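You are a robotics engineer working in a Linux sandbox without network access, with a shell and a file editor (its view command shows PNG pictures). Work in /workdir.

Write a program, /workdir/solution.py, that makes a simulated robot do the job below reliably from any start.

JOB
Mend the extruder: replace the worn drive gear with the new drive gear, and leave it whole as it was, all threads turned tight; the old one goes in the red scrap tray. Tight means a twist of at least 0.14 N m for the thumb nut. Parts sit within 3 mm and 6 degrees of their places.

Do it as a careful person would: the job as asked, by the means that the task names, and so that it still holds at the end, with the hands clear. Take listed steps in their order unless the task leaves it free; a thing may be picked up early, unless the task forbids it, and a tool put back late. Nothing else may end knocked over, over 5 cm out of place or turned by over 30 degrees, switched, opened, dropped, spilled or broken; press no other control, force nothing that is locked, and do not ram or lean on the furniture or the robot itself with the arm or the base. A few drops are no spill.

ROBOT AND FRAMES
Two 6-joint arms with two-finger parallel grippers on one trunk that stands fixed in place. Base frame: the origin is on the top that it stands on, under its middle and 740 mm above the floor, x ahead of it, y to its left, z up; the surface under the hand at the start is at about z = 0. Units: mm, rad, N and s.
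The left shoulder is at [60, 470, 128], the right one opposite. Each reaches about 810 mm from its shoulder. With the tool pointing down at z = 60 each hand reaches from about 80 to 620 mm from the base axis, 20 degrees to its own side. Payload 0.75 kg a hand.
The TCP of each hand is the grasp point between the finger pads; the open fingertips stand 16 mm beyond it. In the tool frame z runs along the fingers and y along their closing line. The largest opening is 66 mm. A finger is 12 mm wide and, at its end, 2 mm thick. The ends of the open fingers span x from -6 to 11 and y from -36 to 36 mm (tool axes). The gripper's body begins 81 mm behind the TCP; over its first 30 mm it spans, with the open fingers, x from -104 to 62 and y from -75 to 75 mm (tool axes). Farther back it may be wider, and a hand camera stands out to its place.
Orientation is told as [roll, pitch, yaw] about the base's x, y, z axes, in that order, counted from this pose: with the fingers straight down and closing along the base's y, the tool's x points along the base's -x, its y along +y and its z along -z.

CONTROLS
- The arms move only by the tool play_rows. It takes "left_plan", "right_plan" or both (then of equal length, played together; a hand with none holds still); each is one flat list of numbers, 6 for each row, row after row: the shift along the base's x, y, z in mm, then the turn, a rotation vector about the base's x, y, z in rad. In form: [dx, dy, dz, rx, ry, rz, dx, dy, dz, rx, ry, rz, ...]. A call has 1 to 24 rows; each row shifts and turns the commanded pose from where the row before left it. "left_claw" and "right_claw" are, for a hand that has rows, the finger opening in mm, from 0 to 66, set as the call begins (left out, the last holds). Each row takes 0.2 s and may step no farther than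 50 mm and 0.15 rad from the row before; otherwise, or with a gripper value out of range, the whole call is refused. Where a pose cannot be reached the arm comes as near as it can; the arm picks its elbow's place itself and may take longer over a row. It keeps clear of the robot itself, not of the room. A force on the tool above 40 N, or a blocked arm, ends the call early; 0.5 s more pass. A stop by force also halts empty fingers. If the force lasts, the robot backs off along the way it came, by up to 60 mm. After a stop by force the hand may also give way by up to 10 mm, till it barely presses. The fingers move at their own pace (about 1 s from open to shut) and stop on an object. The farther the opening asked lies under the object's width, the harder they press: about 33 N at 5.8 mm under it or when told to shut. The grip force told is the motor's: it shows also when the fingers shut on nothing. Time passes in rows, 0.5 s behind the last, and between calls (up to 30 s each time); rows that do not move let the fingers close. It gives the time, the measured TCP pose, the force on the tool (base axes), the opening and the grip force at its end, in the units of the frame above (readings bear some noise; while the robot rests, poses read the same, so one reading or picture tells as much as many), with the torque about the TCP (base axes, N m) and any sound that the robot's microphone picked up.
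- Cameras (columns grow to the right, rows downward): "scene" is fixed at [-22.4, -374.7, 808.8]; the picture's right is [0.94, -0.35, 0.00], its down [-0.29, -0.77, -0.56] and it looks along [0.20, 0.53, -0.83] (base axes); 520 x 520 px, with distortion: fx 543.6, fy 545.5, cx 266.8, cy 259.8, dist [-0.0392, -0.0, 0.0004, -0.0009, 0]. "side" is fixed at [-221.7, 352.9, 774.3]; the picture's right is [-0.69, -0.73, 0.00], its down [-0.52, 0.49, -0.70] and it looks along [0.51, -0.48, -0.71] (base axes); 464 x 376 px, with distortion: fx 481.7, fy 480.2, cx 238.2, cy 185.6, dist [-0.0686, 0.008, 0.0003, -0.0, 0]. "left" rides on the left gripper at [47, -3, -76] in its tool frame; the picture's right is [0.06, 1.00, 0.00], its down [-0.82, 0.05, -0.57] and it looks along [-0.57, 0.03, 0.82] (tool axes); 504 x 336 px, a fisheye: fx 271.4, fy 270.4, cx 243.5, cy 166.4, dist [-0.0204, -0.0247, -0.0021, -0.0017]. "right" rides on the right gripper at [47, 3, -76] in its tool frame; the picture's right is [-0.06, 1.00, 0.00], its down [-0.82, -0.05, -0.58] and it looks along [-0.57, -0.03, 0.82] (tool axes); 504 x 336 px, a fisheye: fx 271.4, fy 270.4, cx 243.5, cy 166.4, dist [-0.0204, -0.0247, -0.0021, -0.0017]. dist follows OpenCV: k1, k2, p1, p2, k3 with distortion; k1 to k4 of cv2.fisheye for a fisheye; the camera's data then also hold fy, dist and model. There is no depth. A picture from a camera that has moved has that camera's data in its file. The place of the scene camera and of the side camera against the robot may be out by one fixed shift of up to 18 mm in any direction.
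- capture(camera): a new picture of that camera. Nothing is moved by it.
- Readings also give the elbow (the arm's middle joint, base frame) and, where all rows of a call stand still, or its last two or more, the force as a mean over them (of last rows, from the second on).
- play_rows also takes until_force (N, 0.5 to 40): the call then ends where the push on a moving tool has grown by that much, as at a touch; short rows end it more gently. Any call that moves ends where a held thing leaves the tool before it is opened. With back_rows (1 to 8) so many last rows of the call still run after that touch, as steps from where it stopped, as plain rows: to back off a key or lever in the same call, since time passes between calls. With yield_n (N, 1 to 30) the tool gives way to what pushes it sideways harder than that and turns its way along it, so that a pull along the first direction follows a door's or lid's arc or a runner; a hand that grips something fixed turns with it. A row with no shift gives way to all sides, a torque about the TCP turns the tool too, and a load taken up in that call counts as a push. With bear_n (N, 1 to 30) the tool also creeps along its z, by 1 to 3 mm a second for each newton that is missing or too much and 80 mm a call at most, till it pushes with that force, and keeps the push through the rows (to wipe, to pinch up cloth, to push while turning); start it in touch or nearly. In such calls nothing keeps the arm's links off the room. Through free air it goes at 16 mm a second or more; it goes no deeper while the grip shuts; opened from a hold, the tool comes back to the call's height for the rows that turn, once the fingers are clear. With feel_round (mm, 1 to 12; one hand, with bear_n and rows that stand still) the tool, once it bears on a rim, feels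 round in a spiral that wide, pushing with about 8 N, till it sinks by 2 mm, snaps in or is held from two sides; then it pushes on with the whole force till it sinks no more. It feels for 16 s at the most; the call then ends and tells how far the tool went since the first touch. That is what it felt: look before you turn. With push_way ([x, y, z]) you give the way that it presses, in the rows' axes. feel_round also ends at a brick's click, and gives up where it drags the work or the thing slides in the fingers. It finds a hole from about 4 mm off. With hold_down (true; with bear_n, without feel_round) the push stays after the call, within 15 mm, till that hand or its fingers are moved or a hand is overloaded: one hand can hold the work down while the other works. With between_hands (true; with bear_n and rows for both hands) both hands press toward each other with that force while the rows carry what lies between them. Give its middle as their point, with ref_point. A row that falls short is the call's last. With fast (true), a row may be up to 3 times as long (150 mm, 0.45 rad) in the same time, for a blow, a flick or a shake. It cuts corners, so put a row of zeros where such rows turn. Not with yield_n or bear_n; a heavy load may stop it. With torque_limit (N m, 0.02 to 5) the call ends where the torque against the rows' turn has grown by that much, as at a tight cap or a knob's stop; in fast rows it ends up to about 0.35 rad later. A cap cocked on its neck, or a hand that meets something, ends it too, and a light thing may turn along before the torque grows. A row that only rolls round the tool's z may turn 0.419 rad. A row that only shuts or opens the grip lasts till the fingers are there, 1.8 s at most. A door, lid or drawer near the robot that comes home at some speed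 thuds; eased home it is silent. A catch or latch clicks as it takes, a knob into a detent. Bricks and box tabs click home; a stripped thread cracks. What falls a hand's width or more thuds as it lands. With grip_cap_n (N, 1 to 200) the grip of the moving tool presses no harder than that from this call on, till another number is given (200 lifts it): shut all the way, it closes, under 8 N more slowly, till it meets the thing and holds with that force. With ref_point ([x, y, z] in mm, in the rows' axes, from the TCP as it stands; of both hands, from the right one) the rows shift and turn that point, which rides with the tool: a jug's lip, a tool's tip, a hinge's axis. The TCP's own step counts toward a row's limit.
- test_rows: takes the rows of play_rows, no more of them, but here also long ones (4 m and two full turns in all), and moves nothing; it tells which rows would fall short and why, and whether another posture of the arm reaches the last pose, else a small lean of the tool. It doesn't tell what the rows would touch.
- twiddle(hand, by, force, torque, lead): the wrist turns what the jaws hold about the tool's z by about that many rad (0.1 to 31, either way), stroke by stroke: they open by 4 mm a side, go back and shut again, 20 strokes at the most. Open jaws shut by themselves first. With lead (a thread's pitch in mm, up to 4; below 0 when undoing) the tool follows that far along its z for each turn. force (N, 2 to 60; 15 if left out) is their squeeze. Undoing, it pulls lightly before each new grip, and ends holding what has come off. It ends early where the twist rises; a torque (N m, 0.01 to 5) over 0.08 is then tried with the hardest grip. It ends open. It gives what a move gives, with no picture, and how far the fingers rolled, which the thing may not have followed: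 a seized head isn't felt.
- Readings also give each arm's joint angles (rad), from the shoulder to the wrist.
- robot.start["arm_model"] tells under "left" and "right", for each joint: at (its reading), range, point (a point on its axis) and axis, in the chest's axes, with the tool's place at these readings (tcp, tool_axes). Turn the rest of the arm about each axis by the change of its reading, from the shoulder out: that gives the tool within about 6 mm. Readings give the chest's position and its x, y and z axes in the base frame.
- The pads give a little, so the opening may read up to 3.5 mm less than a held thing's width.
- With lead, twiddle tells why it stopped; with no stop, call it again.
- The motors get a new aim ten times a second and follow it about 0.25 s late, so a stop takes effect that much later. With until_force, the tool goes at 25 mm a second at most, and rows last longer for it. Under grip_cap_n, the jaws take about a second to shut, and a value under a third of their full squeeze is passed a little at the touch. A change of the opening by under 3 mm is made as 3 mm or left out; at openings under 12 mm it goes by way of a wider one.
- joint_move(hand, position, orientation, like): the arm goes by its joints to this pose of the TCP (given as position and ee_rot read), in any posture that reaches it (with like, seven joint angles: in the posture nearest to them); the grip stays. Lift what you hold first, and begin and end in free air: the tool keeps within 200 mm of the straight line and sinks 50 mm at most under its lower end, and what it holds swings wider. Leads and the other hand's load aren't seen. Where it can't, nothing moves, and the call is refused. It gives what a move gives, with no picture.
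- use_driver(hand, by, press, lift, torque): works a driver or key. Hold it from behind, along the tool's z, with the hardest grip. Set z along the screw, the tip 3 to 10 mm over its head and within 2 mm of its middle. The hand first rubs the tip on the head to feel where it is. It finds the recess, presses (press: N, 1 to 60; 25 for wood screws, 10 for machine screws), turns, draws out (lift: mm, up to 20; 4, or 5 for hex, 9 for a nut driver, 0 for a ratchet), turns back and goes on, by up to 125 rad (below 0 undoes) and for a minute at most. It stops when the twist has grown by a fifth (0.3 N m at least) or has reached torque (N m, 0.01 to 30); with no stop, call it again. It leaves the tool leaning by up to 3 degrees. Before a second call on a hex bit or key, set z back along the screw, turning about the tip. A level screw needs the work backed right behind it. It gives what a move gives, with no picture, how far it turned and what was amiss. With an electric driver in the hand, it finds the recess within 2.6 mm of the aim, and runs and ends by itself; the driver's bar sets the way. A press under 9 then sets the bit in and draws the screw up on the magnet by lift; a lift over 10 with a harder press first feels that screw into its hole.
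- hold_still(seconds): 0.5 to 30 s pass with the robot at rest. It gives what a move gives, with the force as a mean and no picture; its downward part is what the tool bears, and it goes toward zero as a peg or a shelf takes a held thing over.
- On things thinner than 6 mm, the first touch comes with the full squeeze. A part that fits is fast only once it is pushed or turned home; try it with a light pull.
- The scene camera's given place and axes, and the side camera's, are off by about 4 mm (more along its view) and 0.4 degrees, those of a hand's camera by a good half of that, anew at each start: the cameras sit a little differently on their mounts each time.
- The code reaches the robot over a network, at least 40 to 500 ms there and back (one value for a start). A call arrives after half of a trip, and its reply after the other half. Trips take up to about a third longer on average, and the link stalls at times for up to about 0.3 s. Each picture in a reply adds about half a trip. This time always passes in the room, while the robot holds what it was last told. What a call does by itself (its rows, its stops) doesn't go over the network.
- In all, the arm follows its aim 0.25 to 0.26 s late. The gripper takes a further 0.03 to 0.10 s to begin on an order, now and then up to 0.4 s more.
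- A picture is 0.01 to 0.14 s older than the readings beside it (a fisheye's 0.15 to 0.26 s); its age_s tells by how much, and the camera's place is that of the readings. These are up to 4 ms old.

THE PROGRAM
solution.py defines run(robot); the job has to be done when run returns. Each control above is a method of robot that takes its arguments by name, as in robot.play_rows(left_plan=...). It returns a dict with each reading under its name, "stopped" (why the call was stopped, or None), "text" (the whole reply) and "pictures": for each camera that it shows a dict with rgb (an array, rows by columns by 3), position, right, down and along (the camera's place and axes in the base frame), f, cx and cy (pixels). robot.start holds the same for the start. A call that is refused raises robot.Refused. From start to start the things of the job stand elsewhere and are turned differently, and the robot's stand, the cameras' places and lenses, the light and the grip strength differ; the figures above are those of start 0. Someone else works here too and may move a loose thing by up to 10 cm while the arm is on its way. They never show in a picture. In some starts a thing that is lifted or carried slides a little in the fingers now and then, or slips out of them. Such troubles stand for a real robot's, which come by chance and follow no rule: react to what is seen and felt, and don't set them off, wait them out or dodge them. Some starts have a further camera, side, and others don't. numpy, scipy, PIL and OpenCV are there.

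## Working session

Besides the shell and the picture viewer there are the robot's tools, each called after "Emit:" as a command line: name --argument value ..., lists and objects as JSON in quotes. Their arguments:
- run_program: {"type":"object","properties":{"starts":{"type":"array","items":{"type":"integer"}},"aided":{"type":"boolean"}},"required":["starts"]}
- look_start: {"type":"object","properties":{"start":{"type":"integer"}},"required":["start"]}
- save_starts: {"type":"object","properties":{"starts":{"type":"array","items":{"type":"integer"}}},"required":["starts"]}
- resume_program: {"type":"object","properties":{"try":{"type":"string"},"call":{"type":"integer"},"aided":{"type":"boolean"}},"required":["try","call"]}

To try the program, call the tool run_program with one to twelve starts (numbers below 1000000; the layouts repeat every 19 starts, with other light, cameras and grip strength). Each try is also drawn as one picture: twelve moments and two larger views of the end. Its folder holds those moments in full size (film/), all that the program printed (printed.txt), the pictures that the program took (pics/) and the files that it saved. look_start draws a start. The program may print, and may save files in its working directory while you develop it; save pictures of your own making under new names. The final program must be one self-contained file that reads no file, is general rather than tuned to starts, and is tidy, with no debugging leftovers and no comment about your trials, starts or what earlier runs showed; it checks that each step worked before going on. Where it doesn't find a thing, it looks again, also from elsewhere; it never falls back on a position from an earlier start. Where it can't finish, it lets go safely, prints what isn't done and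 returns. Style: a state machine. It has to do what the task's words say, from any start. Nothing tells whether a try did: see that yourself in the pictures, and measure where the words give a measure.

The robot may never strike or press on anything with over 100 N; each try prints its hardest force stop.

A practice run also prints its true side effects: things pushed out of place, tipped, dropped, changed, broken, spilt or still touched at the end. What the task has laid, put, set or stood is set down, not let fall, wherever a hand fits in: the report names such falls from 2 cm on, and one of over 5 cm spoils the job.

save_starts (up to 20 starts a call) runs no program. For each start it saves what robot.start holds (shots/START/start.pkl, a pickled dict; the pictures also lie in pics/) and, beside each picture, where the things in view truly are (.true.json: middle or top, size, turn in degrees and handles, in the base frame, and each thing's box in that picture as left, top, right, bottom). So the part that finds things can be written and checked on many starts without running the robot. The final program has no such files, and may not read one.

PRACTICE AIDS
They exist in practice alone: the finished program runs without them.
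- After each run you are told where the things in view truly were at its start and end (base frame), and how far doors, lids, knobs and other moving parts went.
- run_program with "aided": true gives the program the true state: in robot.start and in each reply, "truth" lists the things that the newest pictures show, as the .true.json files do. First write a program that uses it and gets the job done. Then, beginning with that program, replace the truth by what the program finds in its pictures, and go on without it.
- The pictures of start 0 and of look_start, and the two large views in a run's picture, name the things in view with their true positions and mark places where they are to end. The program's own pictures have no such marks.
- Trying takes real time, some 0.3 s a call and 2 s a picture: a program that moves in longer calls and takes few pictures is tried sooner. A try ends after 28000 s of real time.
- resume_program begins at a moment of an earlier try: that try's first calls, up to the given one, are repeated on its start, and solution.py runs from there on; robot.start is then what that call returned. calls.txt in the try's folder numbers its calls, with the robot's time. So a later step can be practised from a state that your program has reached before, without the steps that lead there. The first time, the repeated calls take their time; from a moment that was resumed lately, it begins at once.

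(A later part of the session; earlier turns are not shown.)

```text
grip t 13.4 pos [250.6, 333.1, 249.5] rot [-0.017, -0.005, 0.002] F [-0.1, -0.7, 0.3] M [0.01, -0.04, 0.0] op 66.0 0.1 stop None
  go err [-3.2  1.7  0.9] [ 0.2 -9.  11.2 12.1 -0.3 -1.9]
  go err [-2.4  2.3 -0.9] [-1.3 -9.6 19.5 11.7 -6.9 -6. ]
  go err [ 1.2  0.1 -0.7] [  0.5  -5.1  11.1  -7.2 -13.4  -3.1]
  go err [-3.1  1.6 -0.3] [ -6.4  11.7 -18.4  28.8  32.3  -9.9]
  go err [-3.2  4.6  2.5] [ -3.6  13.3 -30.4  18.   59.4  -7.8]
  go err [0.1 1.4 3.5] [-17.1   2.8 -18.8  37.3  46.2 -36. ]
  go err [-1.5  0.4  0.8] [-4.1 -2.9  1.7 15.6  1.7 -7. ]
  go err [ 0.   1.  10.5] [ -8.   -8.3 -28.5   5.5  24.    6.3]
grip t 40.6 pos [249.4, -329.3, 243.9] rot [0.005, -0.004, 0.0] F [1.1, -0.1, 0.8] M [0.01, -0.02, 0.05] op 66.0 0.0 stop None
grip t 42.8 pos [249.4, -329.3, 243.9] rot [0.005, -0.004, 0.0] F [0.0, 0.2, -0.4] M [0.04, -0.03, 0.0] op 30.0 0.0 stop None
grip t 44.7 pos [249.4, -329.3, 244.0] rot [0.005, -0.004, 0.0] F [-0.3, -0.1, 0.3] M [-0.01, -0.03, 0.02] op 8.0 0.2 stop None
grip t 47.2 pos [249.3, -329.2, 244.0] rot [0.005, -0.004, 0.0] F [0.6, 0.0, 0.5] M [-0.01, 0.04, 0.0] op 65.9 0.1 stop None
  go err [-2.5  1.7 -4. ] [ 4.9  5.7  5.   3.9 -7.  -1.1]
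  go err [-1.8  0.5 -4.7] [  4.3   4.3   9.   -0.9 -10.6  -0.5]
  go err [ 1.6  0.  -2.5] [  0.6  11.7 -10.2  -9.2  10.3  -0.1]
  go err [-2.9 -0.1 -3.3] [-0.9  7.3 -0.4 16.   5.7 -7.2]
  go err [-2.4 -1.2 -1.2] [-0.8  6.8 -6.7 11.5 17.8 -7.4]
  go err [ 0.3  0.9 -0.8] [ -7.9   9.3  -8.7  21.8  13.9 -22.1]
  go err [-1.2  1.3 -2.3] [ 4.8  8.9 -4.4 -1.8  3.9 -2.1]
  go err [ 0.5 -0.1  7.1] [  1.6   0.2 -23.8  -3.8  20.3  15.4]

start 13: the program ran to its end; ended at 73 s after 44 calls; force stops 0; side effects: none; picture: runs/006_start13/film.png
truly, at the start (base frame, mm): new drive gear middle [199.0, -121.0, 9.0], turned -27.0 degrees; heat sink middle [155.0, -20.0, 58.0], turned -90.0 degrees; spacer middle [175.0, -40.0, 69.0], turned -90.0 degrees; spacer middle [135.0, 0.0, 69.0], turned -90.0 degrees; cooling fan middle [155.0, -20.0, 80.0], turned -90.0 degrees; thumb nut middle [175.0, -40.0, 93.0], turned -90.0 degrees; thumb nut middle [135.0, 0.0, 93.0], turned -90.0 degrees; red scrap tray top [135.0, -243.0, 4.0], turned -70.0 degrees; oil can middle [550.0, -320.0, 93.0], turned -70.0 degrees; scrap tray middle [135.0, -243.0, 14.0], turned -70.0 degrees; extruder leaflet middle [430.0, 69.0, 133.0], turned -98.0 degrees
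truly, at the end (base frame, mm): new drive gear middle [199.0, -121.0, 9.0], turned -27.0 degrees; heat sink middle [155.0, -20.0, 58.0], turned -90.0 degrees; spacer middle [175.0, -40.0, 69.0], turned -90.0 degrees; spacer middle [135.0, 0.0, 69.0], turned -90.0 degrees; cooling fan middle [155.0, -20.0, 80.0], turned -90.0 degrees; thumb nut middle [175.0, -40.0, 93.0], turned -90.0 degrees; thumb nut middle [135.0, 0.0, 93.0], turned -90.0 degrees; worn drive gear middle [155.0, -20.0, 40.0], turned -90.0 degrees; red scrap tray top [135.0, -243.0, 4.0], turned -70.0 degrees; scrap tray middle [135.0, -243.0, 14.0], turned -70.0 degrees; extruder leaflet middle [430.0, 69.0, 133.0], turned -98.0 degrees; oil can middle [550.0, -320.0, 93.0], turned -70.0 degrees
  go err [ 1.3 -1.5  4.7] [  6.3   2.4 -17.5  -5.3   7.9  -1. ]
  go err [1.7 1.7 6.7] [  5.1   2.9 -24.6  -4.3  12.5  -2.1]
grip t 6.0 pos [250.6, 328.6, 244.4] rot [0.002, -0.009, -0.007] F [1.1, -0.2, 0.9] M [-0.05, 0.0, -0.04] op 66.0 0.0 stop None
grip t 8.2 pos [250.4, 328.7, 244.3] rot [0.002, -0.007, 0.0] F [1.7, -0.5, 1.4] M [0.03, 0.07, -0.06] op 29.9 0.1 stop None
grip t 10.1 pos [250.3, 328.7, 244.2] rot [0.002, -0.007, 0.0] F [1.7, 0.4, 1.4] M [0.01, 0.01, 0.03] op 8.1 0.0 stop None
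grip t 12.5 pos [250.2, 328.7, 244.1] rot [0.002, -0.007, 0.0] F [1.4, -1.3, 0.4] M [-0.01, 0.01, -0.01] op 65.5 0.2 stop None
  go err [-0.7 -0.7 -2.9] [ 3.4  7.3 -1.6 -3.8  1.4  0.3]
  go err [-1.   0.3 -4.5] [ 4.9  6.5  4.3 -7.6 -2.2 -2.5]
  go err [ 0.9  0.6 -1.3] [  3.2  10.7 -13.5 -13.   17.6   4.2]
  go err [ 0.9  0.4 -5.5] [ -3.2   4.9  10.3   3.2 -10.5  -2.5]
  go err [0.2 0.4 2. ] [ -4.7   4.2 -13.7  10.4  17.2 -15.5]
  go err [1.6 0.6 0.2] [ -7.7   1.4  -3.5  10.9   8.7 -16. ]
  go err [ 1.6  0.4 -1.7] [  5.    6.6  -3.6 -19.    6.3   1.3]
  go err [3.3 0.2 6.2] [  2.2   7.7 -26.8 -13.2  16.5  11.4]
grip t 39.8 pos [249.1, -329.8, 245.3] rot [0.0, -0.012, 0.005] F [0.5, 0.1, -0.2] M [-0.02, 0.05, 0.02] op 66.0 0.1 stop None
grip t 42.0 pos [249.1, -329.2, 245.4] rot [0.003, -0.011, 0.005] F [0.6, 0.6, 0.0] M [-0.08, -0.01, -0.01] op 29.9 0.0 stop None
grip t 43.9 pos [249.6, -329.3, 245.3] rot [0.002, -0.014, 0.005] F [1.3, 0.4, 0.5] M [0.03, 0.04, 0.05] op 8.1 0.1 stop None
grip t 46.5 pos [248.6, -329.0, 245.3] rot [0.004, -0.012, 0.005] F [1.1, 1.3, 1.5] M [-0.06, 0.02, -0.05] op 65.8 0.0 stop None
  go err [-1.5  2.7 -3. ] [ 5.4  7.2 -0.2 -1.  -8.8  0.4]
  go err [-2.4  0.7 -3.7] [ 7.3  4.8  5.  -4.3 -7.2  3. ]
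  go err [-0.2 -0.7 -1.3] [ 4.1  5.5 -4.  -9.4  8.9  5.8]
  go err [ 1.4  0.1 -3. ] [-9.1  3.9  4.2 14.3 -7.1 -6.6]
  go err [-0.5 -0.3  0.7] [ -6.3   4.4  -9.   16.9  13.5 -12.1]
  go err [ 2.1  0.  -0.4] [-15.    5.1  -3.8  30.8   7.9 -36.3]
  go err [-0.3  0.5 -3.1] [  6.2   3.7   5.5 -10.2  -6.8  -1. ]
  go err [0.3 1.2 5.8] [  7.9  -0.6 -18.9  -5.5  12.3  17.6]

start 18: the program ran to its end; ended at 37 s after 31 calls; force stops 0; side effects: none; picture: runs/006_start18/film.png
truly, at the start (base frame, mm): new drive gear middle [230.0, 28.0, 9.0], turned -5.0 degrees; heat sink middle [155.0, 80.0, 58.0], turned -90.0 degrees; spacer middle [175.0, 60.0, 69.0], turned -90.0 degrees; spacer middle [135.0, 100.0, 69.0], turned -90.0 degrees; cooling fan middle [155.0, 80.0, 80.0], turned -90.0 degrees; thumb nut middle [175.0, 60.0, 93.0], turned -90.0 degrees; thumb nut middle [135.0, 100.0, 93.0], turned -90.0 degrees; red scrap tray top [141.0, -121.0, 4.0], turned -149.0 degrees; extruder leaflet middle [404.0, 203.0, 133.0], turned -91.0 degrees; scrap tray middle [141.0, -121.0, 14.0], turned -149.0 degrees; oil can middle [550.0, -220.0, 93.0], turned -70.0 degrees
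truly, at the end (base frame, mm): new drive gear middle [230.0, 28.0, 9.0], turned -5.0 degrees; heat sink middle [155.0, 80.0, 58.0], turned -90.0 degrees; spacer middle [175.0, 60.0, 69.0], turned -90.0 degrees; spacer middle [135.0, 100.0, 69.0], turned -90.0 degrees; cooling fan middle [155.0, 80.0, 80.0], turned -90.0 degrees; thumb nut middle [175.0, 60.0, 93.0], turned -90.0 degrees; thumb nut middle [135.0, 100.0, 93.0], turned -90.0 degrees; worn drive gear middle [155.0, 80.0, 40.0], turned -90.0 degrees; red scrap tray top [141.0, -121.0, 4.0], turned -149.0 degrees; extruder leaflet middle [404.0, 203.0, 133.0], turned -91.0 degrees; scrap tray middle [141.0, -121.0, 14.0], turned -149.0 degrees; oil can middle [550.0, -220.0, 93.0], turned -70.0 degrees; spider abdomen middle [173.0, -694.0, 54.0], turned 0.0 degrees
  go err [ 1.3 -1.2  6.4] [  1.1  -1.1 -20.4  -0.3   9.4   3. ]
  go err [-0.4 -3.2  8.8] [-16.6 -13.3 -18.9   7.7  20.6 -16.1]
grip t 6.1 pos [250.3, 329.6, 245.6] rot [-0.005, -0.01, 0.002] F [0.7, -2.3, 2.2] M [-0.03, -0.01, 0.0] op 66.0 0.1 stop None
grip t 7.5 pos [251.1, 330.7, 245.9] rot [-0.008, -0.009, 0.002] F [0.3, -2.2, 1.0] M [0.11, 0.02, 0.02] op 29.9 0.0 stop None
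grip t 8.8 pos [251.2, 331.0, 245.8] rot [-0.008, -0.009, 0.002] F [0.6, -0.8, 1.6] M [0.03, 0.04, 0.04] op 8.2 0.1 stop None
grip t 10.5 pos [251.3, 331.5, 245.6] rot [-0.005, -0.01, 0.002] F [2.0, -0.2, 0.3] M [0.0, 0.04, 0.04] op 66.0 0.1 stop None
  go err [-2.7 -2.3  0.1] [ 6.6  5.7 -7.3  4.1  2.7  3.2]
  go err [-1.1 -1.7  0. ] [ 4.5  5.1 -7.  -1.8  3.   2. ]
  go err [ 1.   0.9 -1.1] [  3.2   4.9  -3.  -12.8   7.5  18.6]
  go err [-2.3  1.2 -0.3] [-3.2  3.8 -4.1 16.7 14.5 -1.3]
  go err [-2.6  2.1  2.5] [ -2.    3.4 -13.1  14.6  31.6  -8.6]
  go err [-0.7 -0.6  4.7] [ -9.2  -2.5 -15.1  21.1  29.2 -19.5]
  go err [-1.8 -1.9  2.4] [ 8.2  0.6 -8.7 -2.3  3.7  5.4]
  go err [-3.7 -0.4  7.2] [  9.1 -10.4 -15.9   2.   22.3  12.2]
grip t 31.8 pos [248.6, -334.5, 248.1] rot [0.016, -0.002, -0.003] F [1.9, 1.0, -0.5] M [0.01, -0.01, -0.04] op 66.0 0.1 stop None
grip t 33.3 pos [248.8, -334.4, 248.1] rot [0.017, -0.003, -0.003] F [1.9, 1.0, 0.9] M [-0.03, 0.0, -0.05] op 29.9 0.0 stop None
grip t 34.7 pos [248.6, -334.7, 248.1] rot [0.016, -0.003, -0.003] F [0.7, -0.6, -0.7] M [0.04, -0.03, -0.01] op 8.2 0.2 stop None
grip t 36.4 pos [248.6, -334.8, 248.1] rot [0.014, -0.003, -0.003] F [0.7, 0.5, 1.4] M [0.07, -0.02, 0.01] op 66.0 0.0 stop None
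  go err [-1.  -1.4  4.5] [ -9.2  -2.9 -12.7   8.2  18.4 -11.7]
```

```bash
ls /workdir/runs
```

```text
002_start0
004_start0
005_start0
006_start0
006_start1
006_start12
006_start13
006_start18
006_start2
006_start3
006_start4
006_start5
006_start6
006_start8
006_start9
```

```bash
cd /workdir; ls; ls dev src; ls -d runs/* | tail -20; cat src/p00_head.py; cat src/p10_view.py
```

```text
dev
pics
runs
shots
solution.py
src
start0
dev:
cam.py
exp2.py
exp_base.py
kin.py
lib.py
mont.py

src:
p00_head.py
p10_view.py
runs/002_start0
runs/004_start0
runs/005_start0
runs/006_start0
runs/006_start1
runs/006_start12
runs/006_start13
runs/006_start18
runs/006_start2
runs/006_start3
runs/006_start4
runs/006_start5
runs/006_start6
runs/006_start8
runs/006_start9
import numpy as np
import cv2
from scipy import ndimage
from scipy.spatial.transform import Rotation

DEG = np.pi / 180
UP = np.array([0.0, 0.0, 1.0])
TOOL_DOWN = np.diag([-1.0, 1.0, -1.0])


# ---------------------------------------------------------------- poses

def turn(vector):
    return Rotation.from_rotvec(np.asarray(vector, float)).as_matrix()


def turn_of(matrix):
    return Rotation.from_matrix(matrix).as_rotvec()


def pose(position=(0, 0, 0), rotation=None):
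    T = np.eye(4)
    T[:3, 3] = position
    if rotation is not None:
        T[:3, :3] = rotation
    return T


def inverse(T):
    return pose(-T[:3, :3].T @ T[:3, 3], T[:3, :3].T)


def place(T, points):
    return np.asarray(points, float) @ T[:3, :3].T + T[:3, 3]


def nearest_rotation(matrix):
    u, _, v = np.linalg.svd(matrix)
    return u @ v


def unit(v):
    v = np.asarray(v, float)
    return v / (np.linalg.norm(v, axis=-1, keepdims=True) + 1e-12)


def yaw_turn(angle):
    return turn([0, 0, angle])


def wrap(angle, period=2 * np.pi):
    return (angle + period / 2) % period - period / 2


def difference(A, B):
    """The shift and the turn, in the parent's axes, that take pose B to pose A."""
    return np.r_[A[:3, 3] - B[:3, 3], turn_of(A[:3, :3] @ B[:3, :3].T)]


def moved(T, step):
    return pose(T[:3, 3] + step[:3], turn(step[3:]) @ T[:3, :3])


# ---------------------------------------------------------------- pictures

def ramp(value, low, high):
    return np.clip((value - low) / (high - low), 0, 1)


class View:
    """One picture with its lens; `told` is the camera's pose as the robot gives it."""

    def __init__(self, picture):
        self.rgb = np.asarray(picture["rgb"], np.float32)
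        self.height, self.width = self.rgb.shape[:2]
        self.focal = np.array([picture["f"], picture.get("fy", picture["f"])], float)
        self.centre = np.array([picture["cx"], picture["cy"]], float)
        self.dist = np.asarray(picture.get("dist", np.zeros(5)), float)
        self.fisheye = picture.get("model") == "fisheye"
        axes = np.c_[picture["right"], picture["down"], picture["along"]]
        self.told = pose(picture["position"], nearest_rotation(axes))
        self.smooth = cv2.GaussianBlur(self.rgb, (0, 0), 0.6)
        self.hidden = np.zeros((self.height, self.width), bool)
        self.colours = self.colour_maps()

    def project(self, X):
        X = np.atleast_2d(X)
        k = self.dist
        if self.fisheye:
            r = np.hypot(X[:, 0], X[:, 1]) + 1e-12
            angle = np.minimum(np.arctan2(r, X[:, 2]), 1.3)
            a2 = angle * angle
            flat = X[:, :2] * (angle * (1 + a2 * (k[0] + a2 * (k[1] + a2 * (k[2] + a2 * k[3])))) / r)[:, None]
        else:
            x, y = (X[:, :2] / np.maximum(X[:, 2:], 1e-6)).T
            r2 = np.minimum(x * x + y * y, 1.5)
            s = 1 + r2 * (k[0] + r2 * (k[1] + r2 * k[4]))
            flat = np.c_[x * s + 2 * k[2] * x * y + k[3] * (r2 + 2 * x * x),
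                         y * s + k[2] * (r2 + 2 * y * y) + 2 * k[3] * x * y]
        return flat * self.focal + self.centre

    def rays(self, pixels):
        flat = (np.atleast_2d(np.asarray(pixels, float)) - self.centre) / self.focal
        k = self.dist
        if self.fisheye:
            r = np.linalg.norm(flat, axis=1) + 1e-12
            angle = r.copy()
            for _ in range(8):
                a2 = np.minimum(angle * angle, 1.7)
                angle = r / (1 + a2 * (k[0] + a2 * (k[1] + a2 * (k[2] + a2 * k[3]))))
            return np.c_[flat * (np.sin(angle) / r)[:, None], np.cos(angle)]
        plain = cv2.undistortPoints(flat[:, None], np.eye(3), k)[:, 0]
        return unit(np.c_[plain, np.ones(len(plain))])

    def sample(self, image, pixels):
        """Bilinear samples of an image at an (n, m, 2) array of pixels."""
        at = np.asarray(pixels, np.float32)
        return cv2.remap(image, at[..., 0], at[..., 1], cv2.INTER_LINEAR, borderMode=cv2.BORDER_REPLICATE)

    def shows(self, pixels, margin=3):
        u, v = np.round(pixels).astype(int).T
        inside = (u >= margin) & (v >= margin) & (u < self.width - margin) & (v < self.height - margin)
        return inside & ~self.hidden[np.clip(v, 0, self.height - 1), np.clip(u, 0, self.width - 1)]

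    def colour_maps(self):
        """How much each pixel looks like each material, from 0 to 1."""
        log = np.log(self.smooth + 10)
        red, green, blue = log[..., 0], log[..., 1], log[..., 2]
        light = np.log(self.smooth.max(axis=2) + 10)
        mat = (blue - red > -0.08) & (blue - red < 0.55) & (light > np.percentile(light, 35))
        self.mat = np.median(log[mat] if mat.sum() > 500 else log.reshape(-1, 3), axis=0)
        rg, bg = red - green, blue - green
        bright = light - self.mat.max()
        return {
            "blue": ramp(blue - red - (self.mat[2] - self.mat[0]), 0.2, 0.55) * ramp(bg, 0.15, 0.3),
            "red": ramp(rg, 0.3, 0.6) * ramp(bg, -0.45, -0.25),
            "orange": ramp(rg, 0.1, 0.25) * ramp(-bg, 0.15, 0.35),
            "gold": ramp(-bg, 0.15, 0.45) * ramp(-rg, -0.55, -0.35),
            "teal": ramp(-rg, 0.3, 0.55) * ramp(-bg, -0.25, -0.1),
            "black": ramp(-bright, 0.3, 0.9),
            "white": ramp(bright, -0.1, 0.35) * ramp(-np.abs(red - blue), -0.45, -0.3),
        }


# ---------------------------------------------------------------- shapes

class Shape:
    """A rigid thing made of boxes (material, x0, x1, y0, y1, z0, z1), upright rods
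    (material, x, y, radius, z0, z1) and round marks on level faces (material, x, y, radius, z).
    Solids of the material "cover" only hide what lies behind them."""

    def __init__(self, boxes=(), rods=(), marks=(), spacing=1.2):
        self.boxes, self.rods, self.marks, self.spacing = list(boxes), list(rods), list(marks), spacing
        self.materials = [solid[0] for solid in self.boxes + self.rods + self.marks]
        self.box_array = np.array([b[1:] for b in self.boxes], float).reshape(-1, 3, 2)
        self.rod_array = np.array([r[1:] for r in self.rods], float).reshape(-1, 5)
        self.fixed_edges = None

    def __add__(self, other):
        return Shape(self.boxes + other.boxes, self.rods + other.rods, self.marks + other.marks, self.spacing)

    def shifted(self, x, y, z):
        return Shape([(m, a + x, b + x, c + y, d + y, e + z, f + z) for m, a, b, c, d, e, f in self.boxes],
                     [(m, a + x, b + y, r, e + z, f + z) for m, a, b, r, e, f in self.rods],
                     [(m, a + x, b + y, r, e + z) for m, a, b, r, e in self.marks], self.spacing)

    def line(self, a, b):
        a, b = np.asarray(a, float), np.asarray(b, float)
        count = max(1, int(np.linalg.norm(b - a) / self.spacing))
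        points = a + (b - a) * ((np.arange(count) + 0.5) / count)[:, None]
        return np.c_[points, np.tile(unit(b - a), (count, 1))]

    def circle(self, x, y, radius, z):
        angle = np.linspace(0, 2 * np.pi, max(16, int(2 * np.pi * radius / self.spacing)), endpoint=False)
        c, s, one = np.cos(angle), np.sin(angle), np.ones_like(angle)
        return np.c_[x + radius * c, y + radius * s, z * one, -s, c, 0 * one]

    def edges(self, eye):
        """Points and tangents, as rows of six, along every edge and outline seen from `eye`."""
        if self.fixed_edges is None:
            found = [self.circle(*mark[1:]) for mark in self.marks]
            for box, limits in zip(self.boxes, self.box_array):
                for axis in range(3 if box[0] != "cover" else 0):
                    for i in (0, 1):
                        for j in (0, 1):
                            ends = np.zeros((2, 3))
                            ends[:, axis] = limits[axis]
                            ends[:, (axis + 1) % 3] = limits[(axis + 1) % 3, i]
                            ends[:, (axis + 2) % 3] = limits[(axis + 2) % 3, j]
                            found.append(self.line(*ends))
            for material, x, y, radius, low, high in self.rods:
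                if material != "cover":
                    found += [self.circle(x, y, radius, low), self.circle(x, y, radius, high)]
            self.fixed_edges = found
        found = list(self.fixed_edges)
        for material, x, y, radius, low, high in self.rods:
            distance = np.hypot(eye[0] - x, eye[1] - y)
            if material != "cover" and distance > radius * 1.2:
                for sign in (-1, 1):
                    angle = np.arctan2(eye[1] - y, eye[0] - x) + sign * np.arccos(radius / distance)
                    u, v = x + radius * np.cos(angle), y + radius * np.sin(angle)
                    found.append(self.line((u, v, low), (u, v, high)))
        return np.vstack(found)

    def cast(self, eye, rays):
        """For each ray: the distance to the first hit, the solid (-1 for none) and its face."""
        count = len(rays)
        safe = np.where(np.abs(rays) < 1e-9, 1e-9, rays)
        reach, faces = [np.full((count, 1), 1e8)], [np.zeros((count, 1), int)]
        if self.boxes:
            t = (self.box_array[None] - eye[None, None, :, None]) / safe[:, None, :, None]
            enter, leave = np.minimum(t[..., 0], t[..., 1]), np.maximum(t[..., 0], t[..., 1]).min(axis=2)
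            first = enter.max(axis=2)
            reach.append(np.where((first < leave) & (first > 0), first, 1e9))
            faces.append(enter.argmax(axis=2))
        if self.rods:
            x, y, radius, low, high = self.rod_array.T
            dx, dy = eye[0] - x, eye[1] - y
            a = safe[:, :1] ** 2 + safe[:, 1:2] ** 2
            b = safe[:, :1] * dx + safe[:, 1:2] * dy
            root = b * b - a * (dx * dx + dy * dy - radius ** 2)
            half = np.sqrt(np.maximum(root, 0))
            t0, t1 = (low - eye[2]) / safe[:, 2:], (high - eye[2]) / safe[:, 2:]
            wall, cap = (-b - half) / a, np.minimum(t0, t1)
            first, leave = np.maximum(wall, cap), np.minimum((-b + half) / a, np.maximum(t0, t1))
            reach.append(np.where((root > 0) & (first < leave) & (first > 0), first, 1e9))
            faces.append(np.where(cap > wall, 2, 3))
        reach, faces = np.hstack(reach), np.hstack(faces)
        column, rows = reach.argmin(axis=1), np.arange(count)
        distance, face, solid = reach[rows, column], faces[rows, column], column - 1
        hit = eye + rays * distance[:, None]
        for i, (_, x, y, radius, z) in enumerate(self.marks):
            on = (np.abs(hit[:, 2] - z) < 0.05) & (np.hypot(hit[:, 0] - x, hit[:, 1] - y) < radius)
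            solid[on] = len(self.boxes) + len(self.rods) + i
        return distance, solid, face


class Outline:
    """The edges of a shape that a camera should see, with the materials on their two sides."""

    def __init__(self, view, shape, seen, covers=()):
        back = inverse(seen)
        eye = back[:3, 3]
        edges = shape.edges(eye)
        pixels, normals = pixel_normals(view, seen, edges)
        keep = view.shows(pixels) & (place(seen, edges[:, :3])[:, 2] > 10)
        edges, pixels, normals = edges[keep], pixels[keep], normals[keep]
        own = np.linalg.norm(edges[:, :3] - eye, axis=1)
        keep = shape.cast(eye, unit(edges[:, :3] - eye))[0] > own - 0.4
        edges, pixels, normals, own = edges[keep], pixels[keep], normals[keep], own[keep]
        names = np.array(shape.materials + ["ground"])
        sides, keep = [], np.ones(len(edges), bool)
        for offset in (-0.4, 0.4, -2.4, 2.4):
            rays = view.rays(pixels + offset * normals)
            distance, solid, face = shape.cast(eye, rays @ back[:3, :3].T)
            sides.append((names[solid], face, distance))
            for cover, where in covers:
                local = inverse(where)
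                wide = view.rays(pixels + 1.5 * offset * normals) @ local[:3, :3].T
                keep &= cover.cast(local[:3, 3], wide)[0] > own + 1

        def alike(a, b):
            return (a[0] == b[0]) & (a[1] == b[1])

        keep &= ~alike(sides[0], sides[1])
        for material, _, distance in sides:
            keep &= ~((material == "cover") & (distance < own + 3))
        self.edges = edges[keep]
        self.before, self.after = sides[0][0][keep], sides[1][0][keep]
        clear = (alike(sides[0], sides[2]) & alike(sides[1], sides[3]))[keep]
        self.weights = np.where(clear, 1.0, 0.3) * np.where(self.before == self.after, 0.5, 1.0)


def pixel_normals(view, seen, edges):
    pixels = view.project(place(seen, edges[:, :3]))
    along = unit(view.project(place(seen, edges[:, :3] + 0.05 * edges[:, 3:])) - pixels)
    return pixels, np.c_[-along[:, 1], along[:, 0]]


def edge_strength(view, outline, pixels, normals, offsets):
    """How well the picture shows the expected edge at each offset along each normal."""
    at = pixels[:, None] + normals[:, None] * offsets[None, :, None]
    across, along = normals[:, None], np.c_[normals[:, 1], -normals[:, 0]][:, None]
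    step = sum(view.sample(view.smooth, at + 0.7 * across + k * along)
               - view.sample(view.smooth, at - 0.7 * across + k * along) for k in (-1, 0, 1)) / 3
    size = np.linalg.norm(step, axis=2)
    level = np.linalg.norm(view.sample(view.smooth, at), axis=2)
    agreement, known = np.zeros_like(size), np.zeros(len(pixels), bool)
    for material, colour in view.colours.items():
        sign = (outline.after == material).astype(float) - (outline.before == material)
        rows = sign != 0
        if rows.any():
            change = (view.sample(colour, at[rows] + 2 * across[rows])
                      - view.sample(colour, at[rows] - 2 * across[rows]))
            agreement[rows] += sign[rows, None] * change
            known |= rows
    fitting = np.where(known[:, None], 0.1 + 0.9 * ramp(agreement, -0.1, 0.4), 0.6)
    return size, fitting * size / (size + 5 + 0.04 * level)


def match_edges(view, outline, pixels, normals, radius):
    """The offset along each normal to the most likely edge, and the trust in it from 0 to 1."""
    offsets = np.arange(-np.ceil(radius) - 1, np.ceil(radius) + 1.01, 0.5)
    size, strength = edge_strength(view, outline, pixels, normals, offsets)
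    left, middle, right = size[:, :-2], size[:, 1:-1], size[:, 2:]
    score = np.where((middle >= left) & (middle > right), strength[:, 1:-1], 0)
    best = (score * np.exp(-0.5 * (offsets[1:-1] / (0.7 * radius)) ** 2)).argmax(axis=1)
    rows = np.arange(len(pixels))
    a, b, c = left[rows, best], middle[rows, best], right[rows, best]
    finer = np.clip(0.5 * (a - c) / np.minimum(a - 2 * b + c, -1e-6), -0.5, 0.5)
    return offsets[1:-1][best] + 0.5 * finer, score[rows, best]


def pose_slopes(view, seen, points, pixels, normals, pivot):
    """The change of each edge's offset with a shift of the shape and with a turn about the pivot."""
    X = place(seen, points)
    gradient = np.stack([((view.project(X + 0.01 * e) - pixels) * normals).sum(axis=1) / 0.01
                         for e in np.eye(3)], axis=1)
    return np.c_[gradient, np.cross(X - pivot, gradient)]


class Fit:
    """A shape's pose in a camera's frame, how well it is known, and the share of edges that agree."""

    def __init__(self, seen, information, agreement, count):
        self.seen, self.information, self.agreement, self.count = seen, information, agreement, count


def doubt(shift, tilt, axes):
    """Information matrix for deviations (mm, degrees) that are given along the columns of `axes`."""
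    sigma = np.r_[np.broadcast_to(shift, 3), np.broadcast_to(tilt, 3) * DEG]
    both = np.kron(np.eye(2), axes)
    return both @ np.diag(sigma ** -2.0) @ both.T


def refine(view, outline, start, expected, prior, radii, pivot=(0, 0, 0)):
    """Pulls an outline onto the picture's edges, held back by the prior round the expected pose."""
    shift = pose(pivot)
    current, expected = start @ shift, expected @ shift
    information, trust, offset = prior, np.zeros(1), np.zeros(1)
    count = len(outline.edges)
    for radius in radii if count >= 8 else ():
        seen = current @ inverse(shift)
        pixels, normals = pixel_normals(view, seen, outline.edges)
        offset, trust = match_edges(view, outline, pixels, normals, radius)
        slopes = pose_slopes(view, seen, outline.edges[:, :3], pixels, normals, current[:3, 3])
        step = np.zeros(6)
        for scale in (0.6 * radius, 0.35 * radius, 0.25 * radius):
            scale = max(scale, 0.5)
            weight = outline.weights * trust / (1 + ((offset - slopes @ step) / scale) ** 2) ** 2 / (2 * scale) ** 2
            information = slopes.T @ (slopes * weight[:, None])
            step = np.linalg.solve(information + prior,
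                                   slopes.T @ (weight * offset) + prior @ difference(expected, current))
        current, offset = moved(current, step), offset - slopes @ step
    agreement = np.average(ramp(trust, 0.1, 0.5) * (np.abs(offset) < 1.0), weights=outline.weights) if count >= 8 else 0.0
    return Fit(current @ inverse(shift), information, agreement, count)


def best_shifts(view, outline, seen, reach, count):
    """The shifts in the picture, up to `reach` pixels, at which the outline lies best on edges."""
    pixels, normals = pixel_normals(view, seen, outline.edges)
    span = np.arange(-reach, reach + 0.01, 1.0)
    grid = np.stack(np.meshgrid(span, span), axis=-1)
    total = np.zeros(grid.shape[:2])
    stride = max(1, len(pixels) // 250)
    images = dict(view.colours, any=view.smooth)
    for i in range(0, len(pixels), stride):
        at = grid + pixels[i]
        score, known = 0, False
        for sign, material in ((-1, outline.before[i]), (1, outline.after[i])):
            if material in images and outline.before[i] != outline.after[i]:
                score = score + sign * (view.sample(images[material], at + 1.5 * normals[i])
                                        - view.sample(images[material], at - 1.5 * normals[i]))
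                known = True
        size = np.linalg.norm(view.sample(view.smooth, at + normals[i]) - view.sample(view.smooth, at - normals[i]), axis=2)
        total += outline.weights[i] * (0.5 * size / (size + 20) + (np.clip(score, -0.3, 0.7) if known else 0))
    total = cv2.GaussianBlur(total, (0, 0), 1.0)
    peaks = np.argwhere(total == ndimage.maximum_filter(total, 5))
    peaks = sorted(peaks, key=lambda p: -total[p[0], p[1]])[:count]
    return [grid[r, c] for r, c in peaks]


def fit_shape(view, shape, expected, prior, reach=0, covers=(), pivot=(0, 0, 0), tries=2):
    """Finds a shape near its expected pose in the camera's frame, searching `reach` pixels round."""
    starts = [expected]
    outline = Outline(view, shape, expected, covers)
    if reach and len(outline.edges) >= 8:
        middle = place(expected, pivot)
        pixel = view.project(middle)
        starts = [pose(view.rays(pixel + shift)[0] * np.linalg.norm(middle) - middle) @ expected
                  for shift in best_shifts(view, outline, expected, reach, tries)]
    fits = []
    for start in starts:
        rough = refine(view, Outline(view, shape, start, covers) if reach else outline,
                       start, expected, prior, (6, 5, 4, 3) if reach > 8 else (4, 3), pivot)
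        fits.append(refine(view, Outline(view, shape, rough.seen, covers),
                           rough.seen, expected, prior, (3, 2, 2), pivot))
    return max(fits, key=lambda fit: fit.agreement)
```

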